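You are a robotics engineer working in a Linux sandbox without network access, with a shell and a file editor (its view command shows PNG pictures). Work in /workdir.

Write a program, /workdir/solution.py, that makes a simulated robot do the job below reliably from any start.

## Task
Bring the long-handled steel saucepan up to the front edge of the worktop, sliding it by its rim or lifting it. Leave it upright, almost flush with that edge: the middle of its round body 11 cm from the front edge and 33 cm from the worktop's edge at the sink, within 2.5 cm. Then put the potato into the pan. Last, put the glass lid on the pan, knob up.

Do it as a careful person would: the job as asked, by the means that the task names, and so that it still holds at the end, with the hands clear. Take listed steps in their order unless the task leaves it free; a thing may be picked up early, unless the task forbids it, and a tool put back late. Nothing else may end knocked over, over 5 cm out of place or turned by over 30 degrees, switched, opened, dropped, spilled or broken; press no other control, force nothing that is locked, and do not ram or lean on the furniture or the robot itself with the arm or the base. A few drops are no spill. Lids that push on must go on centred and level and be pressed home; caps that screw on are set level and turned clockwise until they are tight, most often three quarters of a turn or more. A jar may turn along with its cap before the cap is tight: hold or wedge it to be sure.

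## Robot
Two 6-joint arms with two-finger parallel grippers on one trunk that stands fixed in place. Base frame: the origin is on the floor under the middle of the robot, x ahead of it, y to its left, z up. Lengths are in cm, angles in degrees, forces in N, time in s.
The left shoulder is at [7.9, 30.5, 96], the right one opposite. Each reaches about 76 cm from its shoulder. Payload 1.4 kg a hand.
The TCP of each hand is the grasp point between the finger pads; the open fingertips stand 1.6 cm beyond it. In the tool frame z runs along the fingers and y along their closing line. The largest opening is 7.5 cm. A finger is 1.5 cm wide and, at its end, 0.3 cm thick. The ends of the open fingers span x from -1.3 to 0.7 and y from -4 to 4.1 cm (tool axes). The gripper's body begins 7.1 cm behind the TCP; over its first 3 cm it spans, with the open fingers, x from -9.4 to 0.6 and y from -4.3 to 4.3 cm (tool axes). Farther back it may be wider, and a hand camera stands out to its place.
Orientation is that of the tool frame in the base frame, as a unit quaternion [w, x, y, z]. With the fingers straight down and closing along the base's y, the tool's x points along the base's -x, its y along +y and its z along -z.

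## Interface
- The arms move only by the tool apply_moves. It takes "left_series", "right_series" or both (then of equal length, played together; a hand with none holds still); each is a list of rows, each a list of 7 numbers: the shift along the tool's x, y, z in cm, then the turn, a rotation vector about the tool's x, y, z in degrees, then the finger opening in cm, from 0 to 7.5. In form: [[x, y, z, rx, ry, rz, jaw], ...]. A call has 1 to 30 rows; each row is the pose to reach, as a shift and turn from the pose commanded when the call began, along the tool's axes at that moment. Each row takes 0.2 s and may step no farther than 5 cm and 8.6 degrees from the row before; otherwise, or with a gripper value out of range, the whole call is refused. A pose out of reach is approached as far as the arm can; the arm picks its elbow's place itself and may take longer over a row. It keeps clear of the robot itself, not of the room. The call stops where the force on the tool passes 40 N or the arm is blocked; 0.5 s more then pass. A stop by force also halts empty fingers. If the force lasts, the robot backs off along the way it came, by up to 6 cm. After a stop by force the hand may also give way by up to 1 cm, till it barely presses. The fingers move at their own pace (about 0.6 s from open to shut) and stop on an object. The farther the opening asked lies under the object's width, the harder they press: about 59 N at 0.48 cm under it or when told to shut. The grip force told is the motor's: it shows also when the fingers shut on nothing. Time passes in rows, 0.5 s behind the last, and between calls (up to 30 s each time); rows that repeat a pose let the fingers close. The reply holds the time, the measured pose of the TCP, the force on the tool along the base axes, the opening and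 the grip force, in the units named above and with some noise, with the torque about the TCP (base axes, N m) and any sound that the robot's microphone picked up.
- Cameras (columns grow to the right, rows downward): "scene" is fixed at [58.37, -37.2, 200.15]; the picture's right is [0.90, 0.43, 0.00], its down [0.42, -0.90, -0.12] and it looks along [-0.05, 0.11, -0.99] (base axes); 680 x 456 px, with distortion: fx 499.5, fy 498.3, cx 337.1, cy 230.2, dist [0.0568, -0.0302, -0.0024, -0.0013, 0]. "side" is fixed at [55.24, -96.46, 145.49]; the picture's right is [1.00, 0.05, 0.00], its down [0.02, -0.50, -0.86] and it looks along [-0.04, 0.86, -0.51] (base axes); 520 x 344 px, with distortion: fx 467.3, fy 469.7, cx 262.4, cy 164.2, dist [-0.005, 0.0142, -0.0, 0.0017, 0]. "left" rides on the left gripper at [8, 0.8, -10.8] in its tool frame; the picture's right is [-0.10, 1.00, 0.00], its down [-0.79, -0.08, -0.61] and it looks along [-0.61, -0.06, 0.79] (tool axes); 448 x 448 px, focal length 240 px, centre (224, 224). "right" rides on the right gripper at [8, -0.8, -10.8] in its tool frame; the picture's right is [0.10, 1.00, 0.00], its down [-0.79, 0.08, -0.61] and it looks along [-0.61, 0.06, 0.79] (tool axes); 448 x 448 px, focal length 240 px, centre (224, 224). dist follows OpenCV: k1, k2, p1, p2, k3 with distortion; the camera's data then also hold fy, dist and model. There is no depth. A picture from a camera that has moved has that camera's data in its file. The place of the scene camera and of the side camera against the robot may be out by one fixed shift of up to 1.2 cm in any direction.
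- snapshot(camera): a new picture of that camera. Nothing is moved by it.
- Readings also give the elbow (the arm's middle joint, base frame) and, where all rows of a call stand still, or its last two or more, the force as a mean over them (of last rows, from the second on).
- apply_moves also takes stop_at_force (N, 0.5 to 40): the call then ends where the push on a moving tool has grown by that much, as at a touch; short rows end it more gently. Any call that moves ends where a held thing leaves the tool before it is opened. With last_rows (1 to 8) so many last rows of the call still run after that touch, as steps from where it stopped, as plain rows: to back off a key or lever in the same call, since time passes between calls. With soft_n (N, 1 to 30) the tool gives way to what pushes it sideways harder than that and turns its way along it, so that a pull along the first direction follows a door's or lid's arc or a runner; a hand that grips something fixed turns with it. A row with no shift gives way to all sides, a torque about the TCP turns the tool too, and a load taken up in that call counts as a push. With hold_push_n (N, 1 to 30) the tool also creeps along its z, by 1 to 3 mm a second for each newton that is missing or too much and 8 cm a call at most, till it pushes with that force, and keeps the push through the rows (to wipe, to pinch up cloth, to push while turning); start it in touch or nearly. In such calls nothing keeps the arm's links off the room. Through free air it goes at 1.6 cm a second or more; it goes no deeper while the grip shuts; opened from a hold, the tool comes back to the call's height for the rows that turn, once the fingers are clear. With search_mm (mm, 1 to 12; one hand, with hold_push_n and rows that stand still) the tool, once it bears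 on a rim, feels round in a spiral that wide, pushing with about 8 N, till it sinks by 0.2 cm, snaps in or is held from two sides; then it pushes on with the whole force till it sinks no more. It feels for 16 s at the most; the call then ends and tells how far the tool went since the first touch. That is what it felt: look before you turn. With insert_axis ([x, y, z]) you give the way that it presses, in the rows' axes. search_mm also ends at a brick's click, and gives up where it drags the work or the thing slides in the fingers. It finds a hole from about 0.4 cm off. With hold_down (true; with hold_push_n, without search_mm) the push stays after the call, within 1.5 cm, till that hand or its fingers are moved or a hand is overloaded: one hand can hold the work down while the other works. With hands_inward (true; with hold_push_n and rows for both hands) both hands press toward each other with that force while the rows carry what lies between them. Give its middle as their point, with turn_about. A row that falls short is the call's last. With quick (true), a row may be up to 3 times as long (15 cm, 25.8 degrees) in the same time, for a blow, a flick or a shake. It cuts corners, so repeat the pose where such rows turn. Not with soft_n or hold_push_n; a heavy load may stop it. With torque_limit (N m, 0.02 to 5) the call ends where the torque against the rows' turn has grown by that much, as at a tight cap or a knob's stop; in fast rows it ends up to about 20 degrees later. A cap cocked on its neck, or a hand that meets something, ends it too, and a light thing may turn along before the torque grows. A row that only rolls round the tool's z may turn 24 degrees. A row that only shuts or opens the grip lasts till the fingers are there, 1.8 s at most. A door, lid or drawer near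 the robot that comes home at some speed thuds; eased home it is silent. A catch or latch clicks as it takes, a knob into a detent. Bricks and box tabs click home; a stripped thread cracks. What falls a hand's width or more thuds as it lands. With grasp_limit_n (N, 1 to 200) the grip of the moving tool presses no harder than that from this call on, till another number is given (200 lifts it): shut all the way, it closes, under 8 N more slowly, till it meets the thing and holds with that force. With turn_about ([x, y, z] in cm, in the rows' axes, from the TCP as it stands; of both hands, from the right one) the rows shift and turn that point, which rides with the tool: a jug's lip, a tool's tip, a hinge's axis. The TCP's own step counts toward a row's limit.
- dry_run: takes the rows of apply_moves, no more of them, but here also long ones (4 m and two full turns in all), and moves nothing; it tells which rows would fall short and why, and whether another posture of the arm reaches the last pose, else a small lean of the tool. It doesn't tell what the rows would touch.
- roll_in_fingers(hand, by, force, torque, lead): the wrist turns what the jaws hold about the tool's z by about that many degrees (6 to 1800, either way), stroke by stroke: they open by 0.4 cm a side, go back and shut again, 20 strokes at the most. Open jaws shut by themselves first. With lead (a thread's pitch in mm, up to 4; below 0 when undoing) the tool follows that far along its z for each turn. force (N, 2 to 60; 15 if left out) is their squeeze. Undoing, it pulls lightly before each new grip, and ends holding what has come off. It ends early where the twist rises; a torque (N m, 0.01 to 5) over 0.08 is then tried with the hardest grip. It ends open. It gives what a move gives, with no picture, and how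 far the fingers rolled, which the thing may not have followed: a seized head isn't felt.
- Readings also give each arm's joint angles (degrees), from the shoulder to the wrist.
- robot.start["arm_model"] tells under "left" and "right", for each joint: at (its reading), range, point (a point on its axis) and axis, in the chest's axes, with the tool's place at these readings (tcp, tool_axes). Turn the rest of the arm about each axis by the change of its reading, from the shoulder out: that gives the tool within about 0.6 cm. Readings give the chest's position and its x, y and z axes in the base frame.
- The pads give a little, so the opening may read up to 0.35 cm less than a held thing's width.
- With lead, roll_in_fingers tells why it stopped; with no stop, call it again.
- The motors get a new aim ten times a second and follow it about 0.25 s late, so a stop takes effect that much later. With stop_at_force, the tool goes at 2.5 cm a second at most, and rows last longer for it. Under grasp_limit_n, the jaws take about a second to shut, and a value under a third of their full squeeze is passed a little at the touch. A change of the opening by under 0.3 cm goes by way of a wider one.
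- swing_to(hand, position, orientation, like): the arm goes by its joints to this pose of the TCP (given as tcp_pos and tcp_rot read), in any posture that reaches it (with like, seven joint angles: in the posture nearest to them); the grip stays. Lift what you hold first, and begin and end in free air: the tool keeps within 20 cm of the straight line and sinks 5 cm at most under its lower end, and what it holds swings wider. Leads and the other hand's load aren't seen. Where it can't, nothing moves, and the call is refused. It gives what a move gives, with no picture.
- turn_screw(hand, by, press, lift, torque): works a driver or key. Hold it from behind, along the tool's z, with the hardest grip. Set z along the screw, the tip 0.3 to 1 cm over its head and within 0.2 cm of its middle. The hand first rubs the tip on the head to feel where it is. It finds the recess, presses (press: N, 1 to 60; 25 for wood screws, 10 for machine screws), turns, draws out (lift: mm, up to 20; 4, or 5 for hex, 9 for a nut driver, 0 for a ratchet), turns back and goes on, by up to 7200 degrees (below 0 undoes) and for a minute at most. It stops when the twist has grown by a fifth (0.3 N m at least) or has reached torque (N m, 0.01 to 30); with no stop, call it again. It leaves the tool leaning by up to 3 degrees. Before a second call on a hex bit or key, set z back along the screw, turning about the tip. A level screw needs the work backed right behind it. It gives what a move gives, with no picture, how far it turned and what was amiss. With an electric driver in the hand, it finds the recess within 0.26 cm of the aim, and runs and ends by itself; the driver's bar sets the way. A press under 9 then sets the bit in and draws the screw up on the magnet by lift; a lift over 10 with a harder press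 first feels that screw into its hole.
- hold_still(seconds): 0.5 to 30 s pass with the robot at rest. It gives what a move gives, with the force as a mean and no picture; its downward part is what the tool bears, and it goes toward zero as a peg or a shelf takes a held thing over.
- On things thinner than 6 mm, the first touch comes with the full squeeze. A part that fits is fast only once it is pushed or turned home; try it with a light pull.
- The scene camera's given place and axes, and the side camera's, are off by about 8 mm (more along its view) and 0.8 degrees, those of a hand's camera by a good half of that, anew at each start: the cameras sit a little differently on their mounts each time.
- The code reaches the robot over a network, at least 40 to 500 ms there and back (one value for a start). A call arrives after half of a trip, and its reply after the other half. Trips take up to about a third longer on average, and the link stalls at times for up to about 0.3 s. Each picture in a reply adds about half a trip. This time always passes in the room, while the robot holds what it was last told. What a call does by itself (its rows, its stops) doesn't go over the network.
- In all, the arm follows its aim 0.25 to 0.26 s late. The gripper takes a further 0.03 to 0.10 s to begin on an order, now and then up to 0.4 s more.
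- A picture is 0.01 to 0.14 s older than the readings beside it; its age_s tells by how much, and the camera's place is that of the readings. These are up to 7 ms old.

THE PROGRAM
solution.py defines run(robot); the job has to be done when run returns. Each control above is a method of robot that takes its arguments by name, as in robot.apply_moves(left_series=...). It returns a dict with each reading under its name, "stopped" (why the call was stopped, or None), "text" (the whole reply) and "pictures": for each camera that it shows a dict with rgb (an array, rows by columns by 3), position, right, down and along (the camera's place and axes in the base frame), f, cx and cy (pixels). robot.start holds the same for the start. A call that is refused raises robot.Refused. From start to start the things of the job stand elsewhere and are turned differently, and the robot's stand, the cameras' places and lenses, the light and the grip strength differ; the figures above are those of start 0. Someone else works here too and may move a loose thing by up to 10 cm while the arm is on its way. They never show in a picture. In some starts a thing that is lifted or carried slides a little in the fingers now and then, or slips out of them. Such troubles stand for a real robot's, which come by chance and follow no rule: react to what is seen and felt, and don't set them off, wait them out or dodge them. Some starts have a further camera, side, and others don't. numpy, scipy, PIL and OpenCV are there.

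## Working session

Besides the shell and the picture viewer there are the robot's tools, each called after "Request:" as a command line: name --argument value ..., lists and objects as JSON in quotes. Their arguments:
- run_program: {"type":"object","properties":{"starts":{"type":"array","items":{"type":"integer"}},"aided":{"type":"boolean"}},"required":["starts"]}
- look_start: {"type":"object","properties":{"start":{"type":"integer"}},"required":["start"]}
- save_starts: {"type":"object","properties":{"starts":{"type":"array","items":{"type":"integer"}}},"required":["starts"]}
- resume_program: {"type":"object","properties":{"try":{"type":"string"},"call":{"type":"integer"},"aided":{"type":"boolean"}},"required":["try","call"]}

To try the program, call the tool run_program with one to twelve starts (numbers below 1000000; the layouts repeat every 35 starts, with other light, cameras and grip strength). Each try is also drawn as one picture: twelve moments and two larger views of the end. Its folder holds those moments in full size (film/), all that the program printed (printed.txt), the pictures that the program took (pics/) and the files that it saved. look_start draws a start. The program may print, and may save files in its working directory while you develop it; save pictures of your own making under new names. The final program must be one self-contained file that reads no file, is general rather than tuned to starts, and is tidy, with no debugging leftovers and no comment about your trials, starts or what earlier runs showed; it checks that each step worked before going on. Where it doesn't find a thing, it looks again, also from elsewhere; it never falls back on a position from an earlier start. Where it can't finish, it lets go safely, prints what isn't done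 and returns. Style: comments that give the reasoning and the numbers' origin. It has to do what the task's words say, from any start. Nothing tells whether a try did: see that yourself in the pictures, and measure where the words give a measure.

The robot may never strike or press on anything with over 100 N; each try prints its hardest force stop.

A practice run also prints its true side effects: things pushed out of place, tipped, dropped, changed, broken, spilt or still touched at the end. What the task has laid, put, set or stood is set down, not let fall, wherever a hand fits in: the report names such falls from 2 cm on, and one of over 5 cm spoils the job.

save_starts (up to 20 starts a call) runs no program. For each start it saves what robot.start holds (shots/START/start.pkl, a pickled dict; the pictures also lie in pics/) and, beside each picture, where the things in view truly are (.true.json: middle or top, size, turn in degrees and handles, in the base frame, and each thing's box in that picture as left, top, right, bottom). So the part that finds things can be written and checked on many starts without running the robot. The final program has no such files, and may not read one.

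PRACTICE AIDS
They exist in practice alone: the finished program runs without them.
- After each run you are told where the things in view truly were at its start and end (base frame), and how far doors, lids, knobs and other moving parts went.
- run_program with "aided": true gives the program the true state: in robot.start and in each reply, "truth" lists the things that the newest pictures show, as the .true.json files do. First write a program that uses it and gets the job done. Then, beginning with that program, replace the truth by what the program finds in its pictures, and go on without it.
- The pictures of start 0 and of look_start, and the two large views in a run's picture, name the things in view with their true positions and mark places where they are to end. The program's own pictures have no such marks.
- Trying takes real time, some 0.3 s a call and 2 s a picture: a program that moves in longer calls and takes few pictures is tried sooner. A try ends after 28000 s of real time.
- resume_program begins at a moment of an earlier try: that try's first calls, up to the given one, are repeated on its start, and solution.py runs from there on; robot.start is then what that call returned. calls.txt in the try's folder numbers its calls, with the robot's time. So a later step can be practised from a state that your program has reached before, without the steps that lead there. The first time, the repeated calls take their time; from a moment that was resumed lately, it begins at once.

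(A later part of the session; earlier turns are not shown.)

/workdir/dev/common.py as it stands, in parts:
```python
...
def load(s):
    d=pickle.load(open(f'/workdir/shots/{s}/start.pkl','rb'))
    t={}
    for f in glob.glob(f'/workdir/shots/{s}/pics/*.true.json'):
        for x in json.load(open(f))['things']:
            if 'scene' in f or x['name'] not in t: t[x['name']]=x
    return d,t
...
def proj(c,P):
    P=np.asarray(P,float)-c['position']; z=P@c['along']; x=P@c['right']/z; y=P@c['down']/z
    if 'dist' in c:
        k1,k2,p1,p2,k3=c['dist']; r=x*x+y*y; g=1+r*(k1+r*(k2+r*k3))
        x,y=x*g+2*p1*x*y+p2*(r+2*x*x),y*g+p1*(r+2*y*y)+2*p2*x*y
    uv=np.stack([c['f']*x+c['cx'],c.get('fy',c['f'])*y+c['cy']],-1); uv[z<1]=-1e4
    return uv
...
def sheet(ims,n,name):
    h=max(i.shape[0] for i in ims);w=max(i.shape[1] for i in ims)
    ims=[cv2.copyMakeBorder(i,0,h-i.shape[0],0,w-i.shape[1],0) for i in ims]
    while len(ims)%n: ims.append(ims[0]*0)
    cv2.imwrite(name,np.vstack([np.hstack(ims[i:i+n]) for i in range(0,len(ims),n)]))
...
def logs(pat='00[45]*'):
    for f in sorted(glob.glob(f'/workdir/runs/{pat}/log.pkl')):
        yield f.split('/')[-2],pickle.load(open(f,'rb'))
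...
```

View /workdir/dev/o.png

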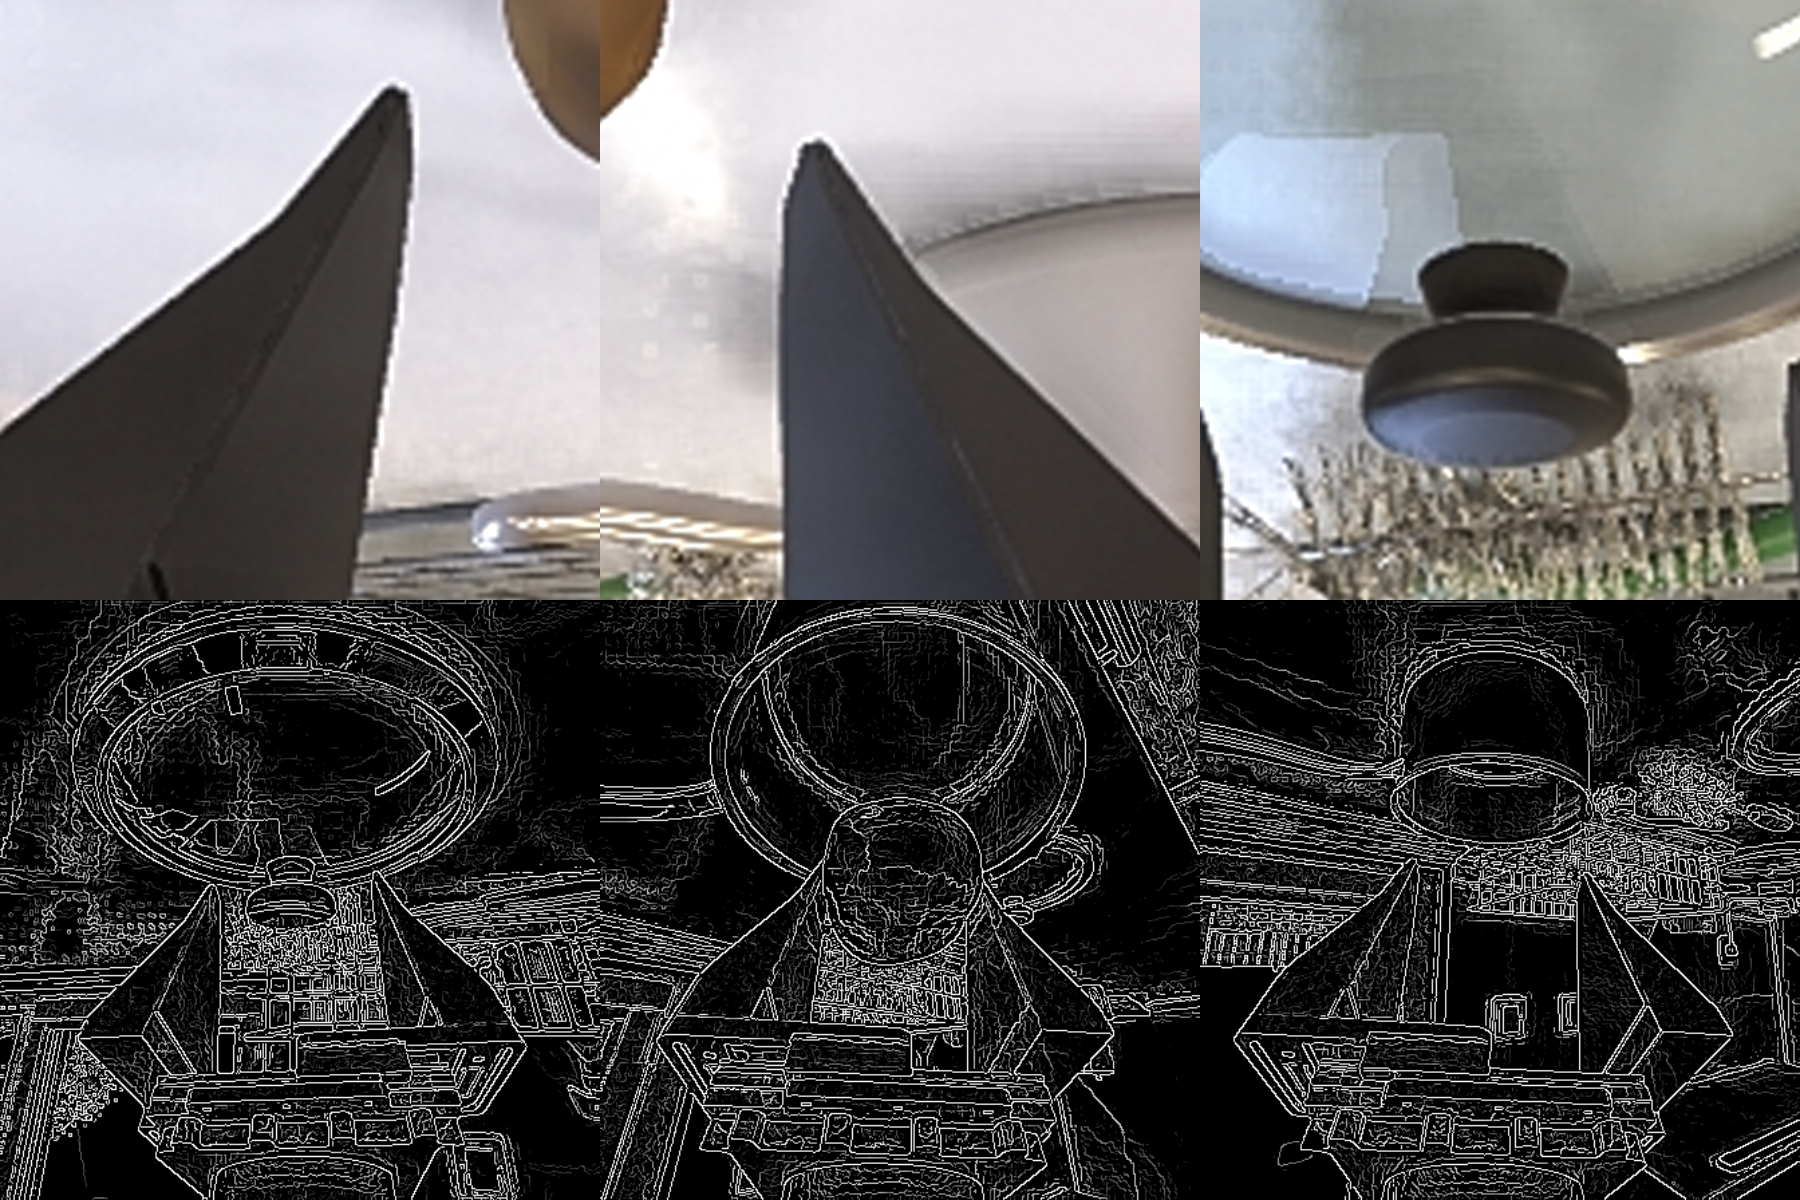

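```bash
cd /workdir; ls; ls dev runs; cat dev/common.py; cat dev/a_base.py
```

```text
dev
pics
runs
shots
solution.py
start0
dev:
a_base.py
common.py
e1.py
e2.py
kin.py
mot.py
o.png
ov.py
ov0.png
ov1.png
ov2.png
ov3.png
ov4.png
t1.py
t2.py
t3.py
t4.py
t5.py
v1.py
vis0.py

runs:
003_start0
004_start4
005_start10
005_start11
005_start14
005_start16
005_start18
005_start2
005_start23
005_start26
005_start27
005_start31
005_start7
005_start8
import pickle,json,numpy as np,cv2,glob
def load(s):
    d=pickle.load(open(f'/workdir/shots/{s}/start.pkl','rb'))
    t={}
    for f in glob.glob(f'/workdir/shots/{s}/pics/*.true.json'):
        for x in json.load(open(f))['things']:
            if 'scene' in f or x['name'] not in t: t[x['name']]=x
    return d,t
np.set_printoptions(precision=2,suppress=True,linewidth=200)
def proj(c,P):
    P=np.asarray(P,float)-c['position']; z=P@c['along']; x=P@c['right']/z; y=P@c['down']/z
    if 'dist' in c:
        k1,k2,p1,p2,k3=c['dist']; r=x*x+y*y; g=1+r*(k1+r*(k2+r*k3))
        x,y=x*g+2*p1*x*y+p2*(r+2*x*x),y*g+p1*(r+2*y*y)+2*p2*x*y
    uv=np.stack([c['f']*x+c['cx'],c.get('fy',c['f'])*y+c['cy']],-1); uv[z<1]=-1e4
    return uv
def ring(c,r,z,n=72):
    a=np.linspace(0,2*np.pi,n,endpoint=False); return np.c_[c[0]+r*np.cos(a),c[1]+r*np.sin(a),np.full(n,z)]
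def dots(im,uv,col,k=1,r=1):
    for u,v in uv:
        if abs(u)<3000 and abs(v)<3000: cv2.circle(im,(int(round(u*k)),int(round(v*k))),r,col,-1)
def pan_c(t):
    a=np.radians(t['yaw']); return np.array(t['centre'][:2])-8.3*np.array([np.cos(a),np.sin(a)])
def sheet(ims,n,name):
    h=max(i.shape[0] for i in ims);w=max(i.shape[1] for i in ims)
    ims=[cv2.copyMakeBorder(i,0,h-i.shape[0],0,w-i.shape[1],0) for i in ims]
    while len(ims)%n: ims.append(ims[0]*0)
    cv2.imwrite(name,np.vstack([np.hstack(ims[i:i+n]) for i in range(0,len(ims),n)]))
from scipy.spatial.transform import Rotation as Rot
def logs(pat='00[45]*'):
    for f in sorted(glob.glob(f'/workdir/runs/{pat}/log.pkl')):
        yield f.split('/')[-2],pickle.load(open(f,'rb'))
def tcp(e,h=None):
    h=h or e['cam']; return np.array(e['st'][h+'_tcp_pos']),Rot.from_quat(e['st'][h+'_tcp_rot'],scalar_first=True).as_matrix()
def crop(im,u,v,s,n=400):
    M=np.array([[s/n,0,u-s/2],[0,s/n,v-s/2]]); return cv2.warpAffine(np.ascontiguousarray(im[:,:,::-1]),M,(n,n),flags=cv2.INTER_CUBIC|cv2.WARP_INVERSE_MAP),(lambda uv:(np.asarray(uv)-[u-s/2,v-s/2])*n/s)
import itertools
import numpy as np, cv2, pickle
from scipy.spatial.transform import Rotation as Rot
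np.set_printoptions(precision=2,suppress=True,linewidth=200)
TOP=90.; PAN_R=8.9; WALL_R=8.4; RIM_Z=TOP+9.7; FLOOR_Z=TOP+.8; HANDLE_END=25.5; LID_R=9.; KNOB_Z=5.2
UP=np.array([0,0,1.])
def unit(a): return np.array([np.cos(np.radians(a)),np.sin(np.radians(a)),0.])
def bearing(v): return np.degrees(np.arctan2(v[1],v[0]))
def wrap(a): return (a+180)%360-180
def at(p,z): return np.array([p[0],p[1],z],float)
def turn(v): return Rot.from_rotvec(v,degrees=True).as_matrix()
def tool(az,tilt,roll=0): return Rot.from_euler('ZYZ',[az,180-tilt,-roll],degrees=True).as_matrix()
def to_segment(P,a,b):
    t=np.clip((P-a)@(b-a)/max((b-a)@(b-a),1e-9),0,1); return np.linalg.norm(P-a-np.multiply.outer(t,b-a),axis=-1)
def hand_balls(jaw):
    h=jaw/2
    half=[(-.3,h+.2,1.,.6),(-.6,h+.4,-1,.8),(-.4,h+.9,-3.5,1),(-2.2,h+.7,-3.5,1),(-.4,h+1.8,-6.2,1),(-4,h+1.5,-6.2,1),
      (-.9,2.8,-8.6,1.5),(-4.4,2.8,-8.6,1.5),(-7.9,2.8,-8.6,1.5)]
    mid=[(-.9,0,-8.6,1.5),(-7.9,0,-8.6,1.5),(-4.4,0,-13,3.5),(-4.4,0,-18,4.5),(2,0,-11.5,1),(4.5,0,-11.2,1.2),(8.3,0,-11.2,2.4)]
    return np.array(half+[(x,-y,z,r) for x,y,z,r in half]+mid)
def clearance(p,R,jaw,pan=None,handle=None,potato=None,lid=None,skip_wall=False):
    B=hand_balls(jaw);P=p+B[:,:3]@R.T; g=[np.where(B[:,2]<-5,P[:,2]-TOP,99)]
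    if pan is not None:
        w=np.hypot(np.linalg.norm(P[:,:2]-pan[:2],axis=1)-8.55,np.maximum(P[:,2]-RIM_Z+.3,0))-.35
        g.append(np.where(B[:,2]>-5,99,w) if skip_wall else w)
        g.append(to_segment(P,at(pan,RIM_Z-1.6)+9*unit(handle),at(pan,RIM_Z-.8)+24.5*unit(handle))-1.2)
    if potato is not None: g.append(np.hypot(np.maximum(np.linalg.norm(P[:,:2]-potato[:2],axis=1)-1.9,0),P[:,2]-potato[2])-2.7)
    if lid is not None:
        r=np.linalg.norm(P[:,:2]-lid[:2],axis=1)
        g.append(np.hypot(np.maximum(r-9,0),np.maximum(P[:,2]-lid[2]-2.5,0))); g.append(np.hypot(np.maximum(r-2,0),np.maximum(P[:,2]-lid[2]-5.8,0)))
    return (np.min(g,axis=0)-B[:,3]).min()
class Arm:
    def __init__(s,robot,side,state):
        s.robot=robot;s.side=side;s.state=state;s.jaw=7.5
        m=robot.start['arm_model'][side] if 'arm_model' in robot.start else pickle.load(open('/workdir/shots/0/start.pkl','rb'))['arm_model'][side]
        chest=np.array(robot.start['chest position']); pt=np.array(m['point'])+chest; ax=np.array(m['axis'])
        tcp=np.array(m['tcp'])+chest;R=np.array(m['tool_axes']).T
        wrist=pt[6]+ax[6]*((pt[5]-pt[6])@ax[6])
        s.base=at(pt[0],pt[1][2]); s.out=np.linalg.norm(pt[1]-s.base); s.wrist=R.T@(wrist-tcp)
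        s.links=np.linalg.norm([pt[3]-pt[1],pt[4]-pt[3],wrist-pt[4]],axis=1)
        used=[1,3,4,5,6]
        s.limits=np.array(m['range'])[used]-(np.array(m['at'])[used]-s.angles(tcp,R))[:,None]
        s.limits[3:]-=s.limits[3:].mean(axis=1,keepdims=True)
        s.limits[1,0]=20
    def angles(s,p,R):
        w=p+R@s.wrist-s.base; fw=unit(bearing(w)); n=np.array([-fw[1],fw[0],0]); z=R[:,2]
        pitch=np.arctan2(z@fw,z[2])%(2*np.pi); a,b,c=s.links
        r=w@fw-s.out-c*np.sin(pitch); h=w[2]-c*np.cos(pitch)
        elbow=np.arccos(np.clip((r*r+h*h-a*a-b*b)/(2*a*b),-1,1))
        sh=np.arctan2(r,h)-np.arctan2(b*np.sin(elbow),a+b*np.cos(elbow))
        k=fw*np.cos(pitch)-UP*np.sin(pitch)
        return np.degrees([sh,elbow,pitch-sh-elbow,np.arcsin(np.clip(z@n,-1,1)),np.arctan2(R[:,1]@k,R[:,0]@k)])
    def slack(s,p,R):
        q=s.angles(p,R); return min((q-s.limits[:,0]).min(),(s.limits[:,1]-q).min())
    def leaned(s,p,R):
        n=unit(bearing(p-s.base)-90)
        for a in range(0,80,3):
            Q=turn(n*a)@R
            if s.slack(p,Q)>4: return Q
        return R
    def read(s,k): return s.state[s.side+'_'+k]
    @property
    def p(s): return np.array(s.read('tcp_pos'))
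    @property
    def R(s): return Rot.from_quat(s.read('tcp_rot'),scalar_first=True).as_matrix()
    def play(s,rows,**kw):
        rep=s.robot.apply_moves(**{s.side+'_series':[[float(v) for v in r] for r in rows]},**kw); s.state.update(rep); return rep
    def move(s,p,R=None,step=3.,**kw):
        p0,R0=s.p,s.R; R=R0 if R is None else R
        d=R0.T@(p-p0); w=Rot.from_matrix(R0.T@R).as_rotvec(degrees=True)
        n=min(30,max(1,int(np.ceil(max(np.linalg.norm(d)/step,np.linalg.norm(w)/min(7,step*3))))))
        rep=s.play([[*(d*i/n),*(w*i/n),s.jaw] for i in range(1,n+1)],**kw)
        print(' ',s.side,'t',rep['time'],'to',p,'err',s.p-p,Rot.from_matrix(s.R@R.T).as_rotvec(degrees=True),'F',s.read('wrist_force'),'w',s.read('gripper_width'),rep['stopped'] or '',[l for l in rep['text'].split('\n') if 'sound' in l or 'heard' in l] or '')
        return rep['stopped']
    def settle(s,p,R,step=3.):
        s.move(p,R,step)
        for i in range(2):
            if np.linalg.norm(s.p-p)<.15: break
            s.move(p,R)
    def fingers(s,w,**kw):
        s.jaw=w; rep=s.play([[0]*6+[w]]*4,**kw); print(' ',s.side,'fingers',w,s.read('gripper_width'),s.read('grip_force'),s.p,s.read('wrist_force'),rep['stopped'])
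        return s.read('gripper_width')
    def travel(s,p,R,z=107.):
        for q,Q in ((at(s.p,max(z,s.p[2])),s.R),(at(p,max(z,p[2])),R)):
            if np.linalg.norm(q-s.p)>1 and np.linalg.norm(q-p)>1: s.move(q,s.leaned(q,Q))
        s.settle(p,R)
    def park(s,z=107.):
        az=55 if s.side=='left' else -55
        q=at(s.p,z)
        if z>s.p[2]+1: s.move(q,s.leaned(q,s.R))
        s.move(at(s.base+30*unit(az),z),tool(az,35))
def plan_slide(arms,pan,handle,goal,potato,lid):
    best=None
    for arm in arms:
        az=bearing(pan-arm.base)
        for side,off,tilt in itertools.product((1,-1),range(0,91,10),range(20,76,5)):
            phi=az+side*(90+off); R=tool(az+side*off,tilt); r=WALL_R*unit(phi)+.9*unit(az+side*off); z=RIM_Z-1.6
            p=at(pan,z)+r
            s0=min(arm.slack(p,R),arm.slack(p+4*UP,R)+5)
            if s0<5: continue
            c0=clearance(p,R,5,pan,handle,potato,lid,True)
            if c0<.5: continue
            for end in range(-90,1,15):
                t=wrap(end-handle); s1=s0;c=c0
                for f in (1,.33,.67):
                    Z=turn(UP*t*f); m=at(pan+(goal-pan)*f,z)
                    s1=min(s1,arm.slack(m+Z@r,Z@R),arm.slack(m+Z@r+4*UP,Z@R)+5)
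                    if s1<5:break
                    c=min(c,clearance(m+Z@r,Z@R,5,None,None,potato,lid))
                if s1<5 or c<.5: continue
                free=to_segment(potato[:2],goal[:2],(goal+HANDLE_END*unit(end))[:2])
                score=min(s1,20)*.3+min(c,2.5)*3+min(free,15)-.1*tilt-.04*abs(t)-.03*abs(off-30)
                if best is None or score>best[0]: best=(score,arm,r,R,t,dict(side=side,off=off,tilt=tilt,s=s1,c=c,free=free))
    return best
def plan_potato(arms,potato,yaw,pan,handle,lid):
    best=None
    for arm in arms:
        picks=[];puts=[]
        for flip,tilt,lean in itertools.product((0,180),range(-30,41,5),range(-20,21,5)):
            R=tool(yaw+flip,tilt)@turn([lean,0,0]); s=min(arm.slack(potato,R),arm.slack(potato-5.5*R[:,2],R)+3)
            if s<6: continue
            c=min(clearance(potato-d*R[:,2],R,7.5,pan,handle,None,lid) for d in (0,5))
            picks.append((.2*min(s,15)+3*min(c,2)-.06*abs(tilt)-.2*abs(lean),R,(flip,tilt,lean,s,c)))
        az=bearing(pan-arm.base)
        for tilt,roll,back in itertools.product(range(0,41,5),range(-60,61,30),(0,1,2)):
            R=tool(az,tilt,roll);p=at(pan,FLOOR_Z+2.7)-back*unit(az); s=arm.slack(p+UP,R)
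            if s<4: continue
            c=min(clearance(p+UP*d,arm.leaned(p+UP*d,R),7.5,pan,handle,None,lid) for d in (0,3))
            puts.append((.2*min(s,12)+5*min(c,1.5)-.05*tilt-.2*np.degrees(abs(R[2,1]))-.3*back-.003*abs(roll),p,R,(tilt,roll,back,s,c)))
        if picks and puts:
            a=max(picks,key=lambda x:x[0]);b=max(puts,key=lambda x:x[0])
            if best is None or a[0]+b[0]>best[0]: best=(a[0]+b[0],arm,a[1],b[1],b[2],np.array(a[2]),np.array(b[3]))
    return best
def plan_lid(arms,knob,dest,high,pan,handle):
    best=None
    for arm,tilt in itertools.product(arms,range(20,61,5)):
        ends=[]
        for k in (knob,dest):
            opts=[]
            for off in range(-60,61,15):
                R=tool(bearing(k-arm.base)+off,tilt); s=min(arm.slack(k,R),arm.slack(at(k,high),R))
                if s>5:
                    c=clearance(k,R,7,pan,handle); opts.append((.3*min(s,15)+3*min(c,2.5)-.01*abs(off),R,(off,s,c)))
            if opts: ends.append(max(opts,key=lambda x:x[0]))
        if len(ends)==2:
            sc=ends[0][0]+ends[1][0]-.15*tilt
            if best is None or sc>best[0]: best=(sc,arm,ends[0][1],ends[1][1],tilt,np.array(ends[0][2]),np.array(ends[1][2]))
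    return best
```

```bash
cd /workdir; cat dev/e2.py; cat dev/vis0.py
```

```text
def run(robot):
    st=dict(robot.start); arms=[Arm(robot,h,st) for h in('left','right')]; log=[]; T={}
    def snap(cam,tag=''):
        if cam=='side' and 'side' not in robot.start['pictures']: return
        rep=robot.snapshot(camera=cam); T.update({t['name']:t for t in rep['truth']})
        log.append(dict(tag=tag,cam=cam,pic=rep['pictures'][cam],T=dict(T),st={k:v for k,v in st.items() if k not in('pictures','arm_model','truth')}))
    def things():
        t=T['saucepan']; return at(np.array(t['centre'])-8.3*unit(t['yaw']),TOP),t['yaw'],np.array(T['potato']['centre']),at(T['saucepan lid']['centre'],T['saucepan lid']['foot_top_z'][0])
    def show(n): print('TRUE',{k:v for k,v in T[n].items() if k not in('box',)})
    T.update({t['name']:t for t in robot.start['truth']})
    goal=at(np.array(T['bottle brush']['centre'])+[-19.5,-30,0],TOP); print('goal',goal)
    def carry_lid(dest,high,tag):
        for i in range(3):
            snap('scene','clear'); pan,h,pot,lid=things(); knob=lid+5.4*UP
            _,arm,R,Q,*info=plan_lid(arms,knob,dest,high,pan,h); print(info)
            arm.jaw=7.5
            f=unit(bearing(R[:,2]))
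            arm.travel(knob-8*f+5*UP,R); snap(arm.side,'lid_far')
            arm.settle(knob-3*f+2.5*UP,R); snap(arm.side,'lid_near'); snap('scene','lid_near')
            if np.linalg.norm(things()[3]-lid)<.5: break
            arm.park()
        arm.settle(knob,R,1.5); snap(arm.side,'lid_at'); arm.fingers(0); snap(arm.side,'lid_grip');show('saucepan lid')
        arm.move(at(knob,high),R,2); snap(arm.side,'lid_up');snap('scene','lid_up');show('saucepan lid')
        arm.settle(at(dest,high),Q,2); snap(arm.side,tag+'_over');snap('scene',tag+'_over');snap('side',tag+'_over');show('saucepan lid')
        arm.move(dest+.5*UP,Q,.5);snap('scene',tag+'_low');show('saucepan lid')
        arm.move(dest-.5*UP,Q,.5);snap(arm.side,tag+'_down');snap('scene',tag+'_down');show('saucepan lid')
        arm.fingers(7); arm.move(arm.p-3*unit(bearing(Q[:,2]))+3*UP);snap(arm.side,tag+'_left')
        arm.move(arm.p-6*unit(bearing(Q[:,2]))+2*UP);snap(arm.side,tag+'_left2'); arm.park(110); snap('scene','clear');snap('side','clear');show('saucepan lid');print(things()[0])
    try:
        for a in arms:
            a.move(at(a.p,max(a.p[2],100))); a.park()
        snap('scene','clear'); snap('side','clear')
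        for a in arms:
            az=bearing(goal-a.base); p=at(a.base+min(np.linalg.norm((goal-a.base)[:2]),44)*unit(az),106); p[0]=max(p[0],goal[0]-7)
            a.travel(p,a.leaned(p,tool(bearing(p-a.base),10))); snap(a.side,'cal'); a.park()
        pan,h,pot,lid=things()
        if np.linalg.norm(lid-goal)<21: carry_lid(at([lid[0],goal[1]+22],TOP+5.4),TOP+7.5,'aside')
        for i in range(3):
            snap('scene','clear'); pan,h,pot,lid=things()
            _,arm,r,R,t,info=plan_slide(arms,pan,h,goal,pot,lid); print(info,t)
            p=at(pan,RIM_Z-1.6)+r; az=bearing(pan-arm.base); v=at(pan,109)-14*unit(az)
            arm.travel(v,arm.leaned(v,tool(az,35))); snap(arm.side,'pan_far')
            arm.jaw=5; arm.settle(p+6*UP-2*unit(bearing(R[:,2])),R); snap(arm.side,'pan_near'); snap('scene','pan_near')
            if np.linalg.norm(things()[0]-pan)<.5: break
            arm.park()
        arm.settle(p,R,1.5); snap(arm.side,'pan_at'); arm.fingers(0,grasp_limit_n=30); snap(arm.side,'pan_grip');snap('scene','pan_grip');show('saucepan')
        for f in (.5,1):
            Z=turn(UP*t*f); arm.move(at(pan+(goal-pan)*f,p[2])+Z@r,Z@R,1.2); snap('scene','pan_slide');show('saucepan')
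        arm.settle(at(goal,p[2])+Z@r,Z@R);snap('side','pan_end');snap(arm.side,'pan_end')
        arm.fingers(4); arm.move(arm.p+6*UP,step=2); arm.park(); snap('scene','clear');show('saucepan');print('pan off',things()[0]-goal)
        for i in range(3):
            snap('scene','clear');pan,h,pot,lid=things()
            _,arm,R,q,Q,*info=plan_potato(arms,pot,T['potato']['yaw'],pan,h,lid); print(info)
            arm.jaw=7.5; arm.travel(pot-7*R[:,2],R,104); snap(arm.side,'pot_near');snap('scene','pot_near')
            if np.linalg.norm(things()[2]-pot)<.5: break
            arm.park()
        arm.settle(pot-4*R[:,2],R); snap(arm.side,'pot_near2')
        arm.settle(pot+.2*UP,R,1); snap(arm.side,'pot_at');show('potato'); arm.fingers(0,grasp_limit_n=40); snap(arm.side,'pot_grip');show('potato')
        v=at(pot,104.5); arm.move(v,arm.leaned(v,R),2); snap(arm.side,'pot_up');show('potato')
        v=at(q,104.5); arm.settle(v,arm.leaned(v,Q),2); snap(arm.side,'pot_over');snap('scene','pot_over');show('potato')
        v=q+4*UP; arm.move(v,arm.leaned(v,Q),1.5); arm.move(q+.3*UP,Q,1); snap(arm.side,'pot_down');snap('side','pot_down');show('potato')
        arm.fingers(7.5); arm.move(v,arm.leaned(v,Q),1.5); arm.park(); snap('scene','clear');show('potato');print('pan off',things()[0]-goal)
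        carry_lid(at(things()[0],RIM_Z-.9+5.4),107,'lid')
    finally:
        pickle.dump(log,open('log.pkl','wb'))
import numpy as np, cv2
from scipy.spatial.transform import Rotation as Rot
UP=np.array([0,0,1.])
class View:
    def __init__(s,pic,shift=0.):
        s.rgb=pic['rgb']; s.eye=np.array(pic['position'],float)+shift
        s.axes=np.array([pic['right'],pic['down'],pic['along']],float)
        s.K=np.array([[pic['f'],0,pic['cx']-.5],[0,pic.get('fy',pic['f']),pic['cy']-.5],[0,0,1]]); s.dist=np.array(pic.get('dist',np.zeros(5)),float)
        s._e={}
    def project(s,P):
        c=(np.asarray(P)-s.eye)@s.axes.T; z=np.maximum(c[...,2],.1); x=np.clip(c[...,0]/z,-1.5,1.5); y=np.clip(c[...,1]/z,-1.5,1.5)
        if s.dist.any():
            k1,k2,p1,p2,k3=s.dist; r=np.minimum(x*x+y*y,1.5); g=1+r*(k1+r*(k2+r*k3))
            x,y=x*g+2*p1*x*y+p2*(r+2*x*x),y*g+p1*(r+2*y*y)+2*p2*x*y
        return s.K[0,0]*x+s.K[0,2]+1j*(s.K[1,1]*y+s.K[1,2])
    def rays(s,px):
        px=np.atleast_1d(px); xy=cv2.undistortPoints(np.c_[px.real,px.imag][:,None].astype(float),s.K,s.dist)[:,0]
        return np.c_[xy,np.ones(len(xy))]@s.axes
    def edges(s,blur):
        if not s._e:
            im=cv2.GaussianBlur(np.log(s.rgb.astype(np.float32)+25),(0,0),.7)
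            g=(cv2.Scharr(im,-1,1,0)+1j*cv2.Scharr(im,-1,0,1))/32
            q=(g*g).mean(2); d=np.sqrt(q)*4000
            thin=cv2.Canny(d.real.astype(np.int16),d.imag.astype(np.int16),20,20,L2gradient=True)>0
            s._e[0]=thin*q/(np.abs(q)+.015**2)
        if blur not in s._e:
            e=s._e[0]; b=cv2.GaussianBlur(np.dstack([e.real,e.imag]).astype(np.float32),(0,0),blur)*blur*2.5
            b=cv2.resize(b,None,fx=3,fy=3,interpolation=cv2.INTER_CUBIC); b=b[...,0]+1j*b[...,1]; b/=np.maximum(1,np.abs(b)/1.2); b[[0,-1]]=0;b[:,[0,-1]]=0
            s._e[blur]=b
        return s._e[blur]
    def support(s,P,T,blur):
        a=s.project(P); d=s.project(P+.05*T)-a; E=s.edges(blur)
        u=np.clip(a.real*3+1.5,0,E.shape[1]-1).astype(int); v=np.clip(a.imag*3+1.5,0,E.shape[0]-1).astype(int)
        return -(E[v,u]*np.conj(d)/(d+1e-9)).real
def circle(r,z,n=48):
    a=np.arange(n)*2*np.pi/n; c,s=np.cos(a),np.sin(a)
    return np.c_[r*c,r*s,np.full(n,z),-s,c,0*a]
def flanks(eye,r,zs):
    d=np.hypot(*eye[:2])
    if d<r+1: return np.zeros((0,6))
    b=np.arctan2(eye[1],eye[0]); o=np.arccos(r/d)
    return np.array([[r*np.cos(a),r*np.sin(a),z,0,0,1] for a in (b-o,b+o) for z in zs])
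def fit(view,model,origin,spread,tilt,pivot=None,R0=np.eye(3),blurs=(3,1.6,.9),seed=0,pop=80,gens=25):
    rng=np.random.default_rng(seed); lever=np.zeros(3) if pivot is None else origin-pivot
    def poses(z):
        w=z[:,3:]*np.radians(tilt); return origin+z[:,:3]*spread+np.cross(w,lever),Rot.from_rotvec(w*[1,1,0]).as_matrix()@R0
    def score(z,M,blur):
        c,R=poses(z); Rt=R.transpose(0,2,1)
        return view.support(M[:,:3]@Rt+c[:,None],M[:,3:]@Rt,blur).mean(1)-.003*(z*z).sum(1)
    z=rng.normal(size=(2500,6)); z[0]=0; best=z[:1]
    for blur in blurs:
        c,R=poses(best); M=model((view.eye-c[0])@R[0])
        f=score(z,M,blur); k=np.argsort(-f)[:pop]; z,f=z[k],f[k]
        for g in range(gens):
            i,j=rng.integers(pop,size=(2,pop)); top=np.argsort(-f)[rng.integers(pop//5,size=pop)]; F=rng.uniform(.3,1,(pop,1))
            y=z+F*(z[top]-z+z[i]-z[j])+rng.normal(size=z.shape)*.003*blur; h=score(y,M,blur); b=h>f; z[b],f[b]=y[b],h[b]
        best=z[[f.argmax()]]
    c,R=poses(best); return c[0],R[0],f.max()
```

```bash
cd /workdir/dev; cat > s1.py <<'E'
from common import *
import sys
ims=[]
for s in map(int,sys.argv[1:]):
    d,t=load(s); c=d['pictures']['scene']
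    xs=np.arange(100,10,-.25); ys=np.arange(70,-75,-.25)
    P=np.stack(np.broadcast_arrays(xs[:,None],ys[None],90.),-1)
    uv=proj(c,P.reshape(-1,3)).reshape(len(xs),len(ys),2).astype(np.float32)
    im=cv2.remap(np.ascontiguousarray(c['rgb'][:,:,::-1]),uv[...,0]-.5,uv[...,1]-.5,cv2.INTER_CUBIC)
    cv2.putText(im,str(s),(5,20),0,.7,(0,0,255),2); ims.append(im)
sheet(ims,3,'o.png')
E
python s1.py 0 1 2 3 4 5 6 7 8 9 10 11; python -c "
from common import *
d,t=load(0)
for k,v in t.items(): print(v)
print(d.keys()); print({k:v for k,v in d['pictures']['scene'].items() if k!='rgb'})"
```

```text
{'name': 'saucepan', 'centre': [72.0, -34.1, 94.9], 'size': [34.4, 17.8, 9.7], 'yaw': -90.0, 'tilt': 0, 'foot_top_z': [90.0, 99.7], 'handles': [[72.0, -45.1, 98.5]], 'box': [364, 225, 470, 390]}
{'name': 'long worktop', 'top': [47.0, 22.0, 90.0], 'size': [124.0, 25.0], 'yaw': -90.0}
{'name': 'potato', 'centre': [45.2, -45.6, 92.6], 'size': [9.1, 6.6, 5.3], 'yaw': -173.0, 'tilt': 0, 'foot_top_z': [90.0, 95.3], 'box': [242, 281, 285, 317]}
{'name': 'saucepan lid', 'centre': [50.0, 3.0, 92.9], 'size': [18.0, 18.0, 5.8], 'yaw': -90.0, 'tilt': 0, 'foot_top_z': [90.0, 95.8], 'handles': [[50.0, 3.0, 95.2]], 'box': [343, 73, 424, 151]}
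{'name': 'dishwasher start button', 'centre': [35.4, -43.5, 79.1], 'handles': [[35.2, -43.5, 79.1]], 'moves': 'slides', 'axis': [1.0, 0.0, 0.0], 'now': -0.0, 'shut_open': [0.0, 0.2]}
{'name': 'dishwasher program dial', 'centre': [34.5, -15.7, 79.7], 'handles': [[34.2, -15.7, 79.7]], 'moves': 'turns', 'axis': [1.0, 0.0, 0.0], 'pivot': [35.6, -15.7, 79.7], 'now': 0.0, 'shut_open': [0.0, 240.0]}
{'name': 'cutlery drawer', 'centre': [53.2, 40.5, 72.7], 'handles': [[34.6, 40.5, 84.4]], 'moves': 'slides', 'axis': [-1.0, 0.0, 0.0], 'now': 0.0, 'shut_open': [0.0, 46.0]}
{'name': 'bottle brush', 'centre': [63.5, 10.0, 93.2], 'size': [32.8, 5.8, 6.5], 'yaw': -92.0, 'tilt': 0, 'foot_top_z': [90.0, 96.5], 'handles': [[64.2, 21.2, 91.3]], 'box': [409, 45, 489, 178]}
dict_keys(['stopped', 'text', 'time', 'left_tcp_pos', 'left_tcp_rot', 'left_wrist_force', 'left_ft_torque', 'left_gripper_width', 'left_grip_force', 'left_joint angles', 'left_elbow', 'right_tcp_pos', 'right_tcp_rot', 'right_wrist_force', 'right_ft_torque', 'right_gripper_width', 'right_grip_force', 'right_joint angles', 'right_elbow', 'chest position', 'chest axes', 'pictures', 'arm_model'])
{'position': array([ 58.37, -37.2 , 200.15]), 'right': array([0.9 , 0.43, 0.  ]), 'down': array([ 0.42, -0.9 , -0.12]), 'along': array([-0.05,  0.11, -0.99]), 'f': 499.5, 'cx': 337.1, 'cy': 230.2, 'fy': 498.3, 'dist': array([ 0.06, -0.03, -0.  , -0.  ,  0.  ]), 'model': 'radial', 'age_s': 0.092}
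```

View /workdir/dev/o.png

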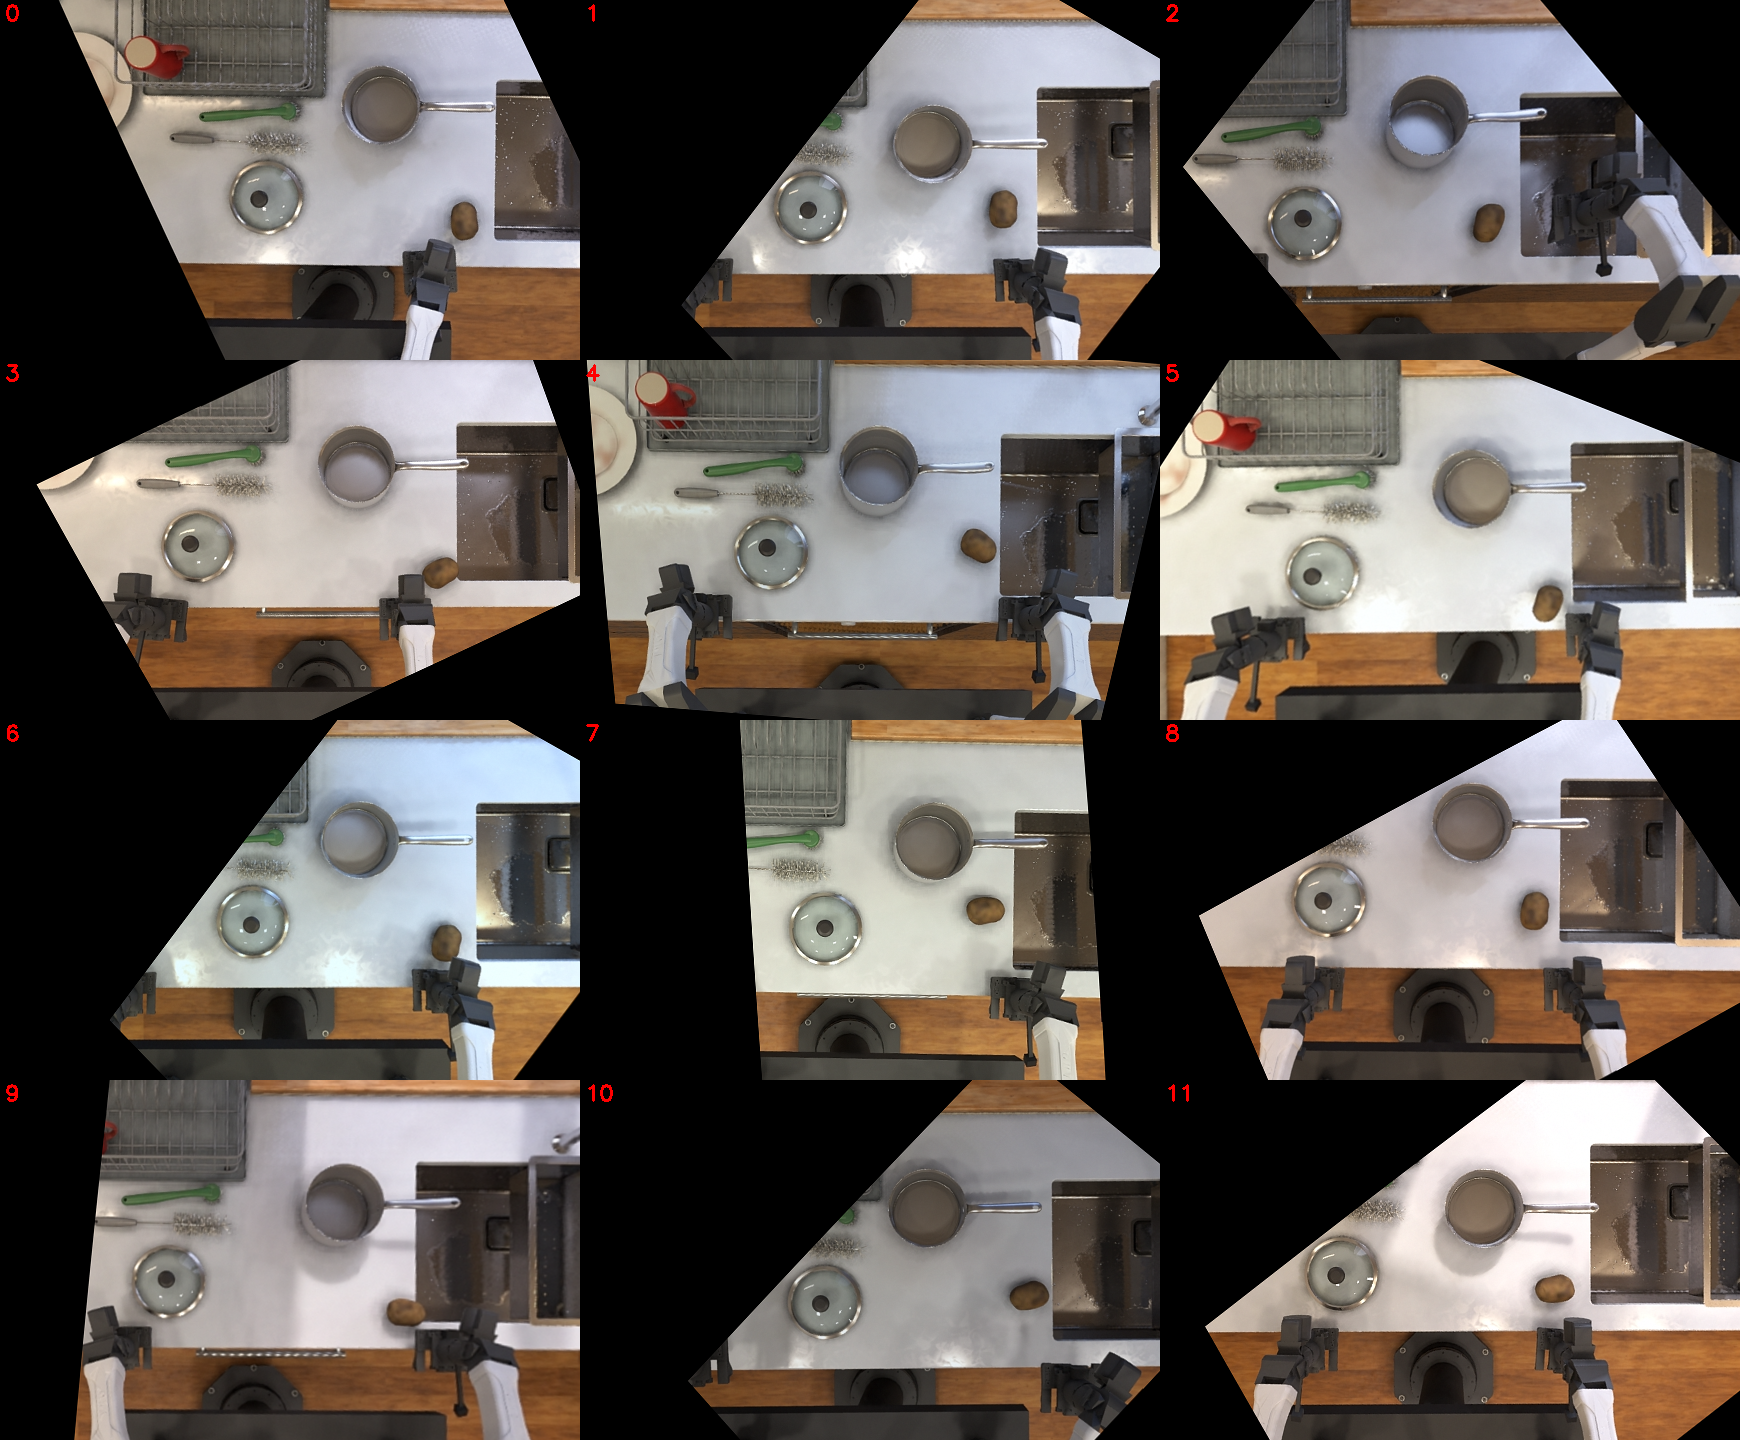

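```bash
cd /workdir/dev; cat > s2.py <<'E'
from common import *
import sys
tags=sys.argv[1].split(','); names=sys.argv[2:]
ims=[]
for n,L in logs():
    if names and n.split('start')[1] not in names: continue
    for tag in tags:
        es=[e for e in L if e['tag']==tag and e['cam'] in('left','right')]
        im=np.ascontiguousarray(es[-1]['pic']['rgb'][:,:,::-1]) if es else np.zeros((448,448,3),np.uint8)
        cv2.putText(im,n[4:]+' '+tag,(5,20),0,.6,(0,0,255),2); ims.append(im)
sheet(ims,4,'o.png')
E
python s2.py pan_far,pan_near,pot_near,pot_over,lid_far,lid_near,lid_grip,lid_over 4 27
```

```text
(no output)
```

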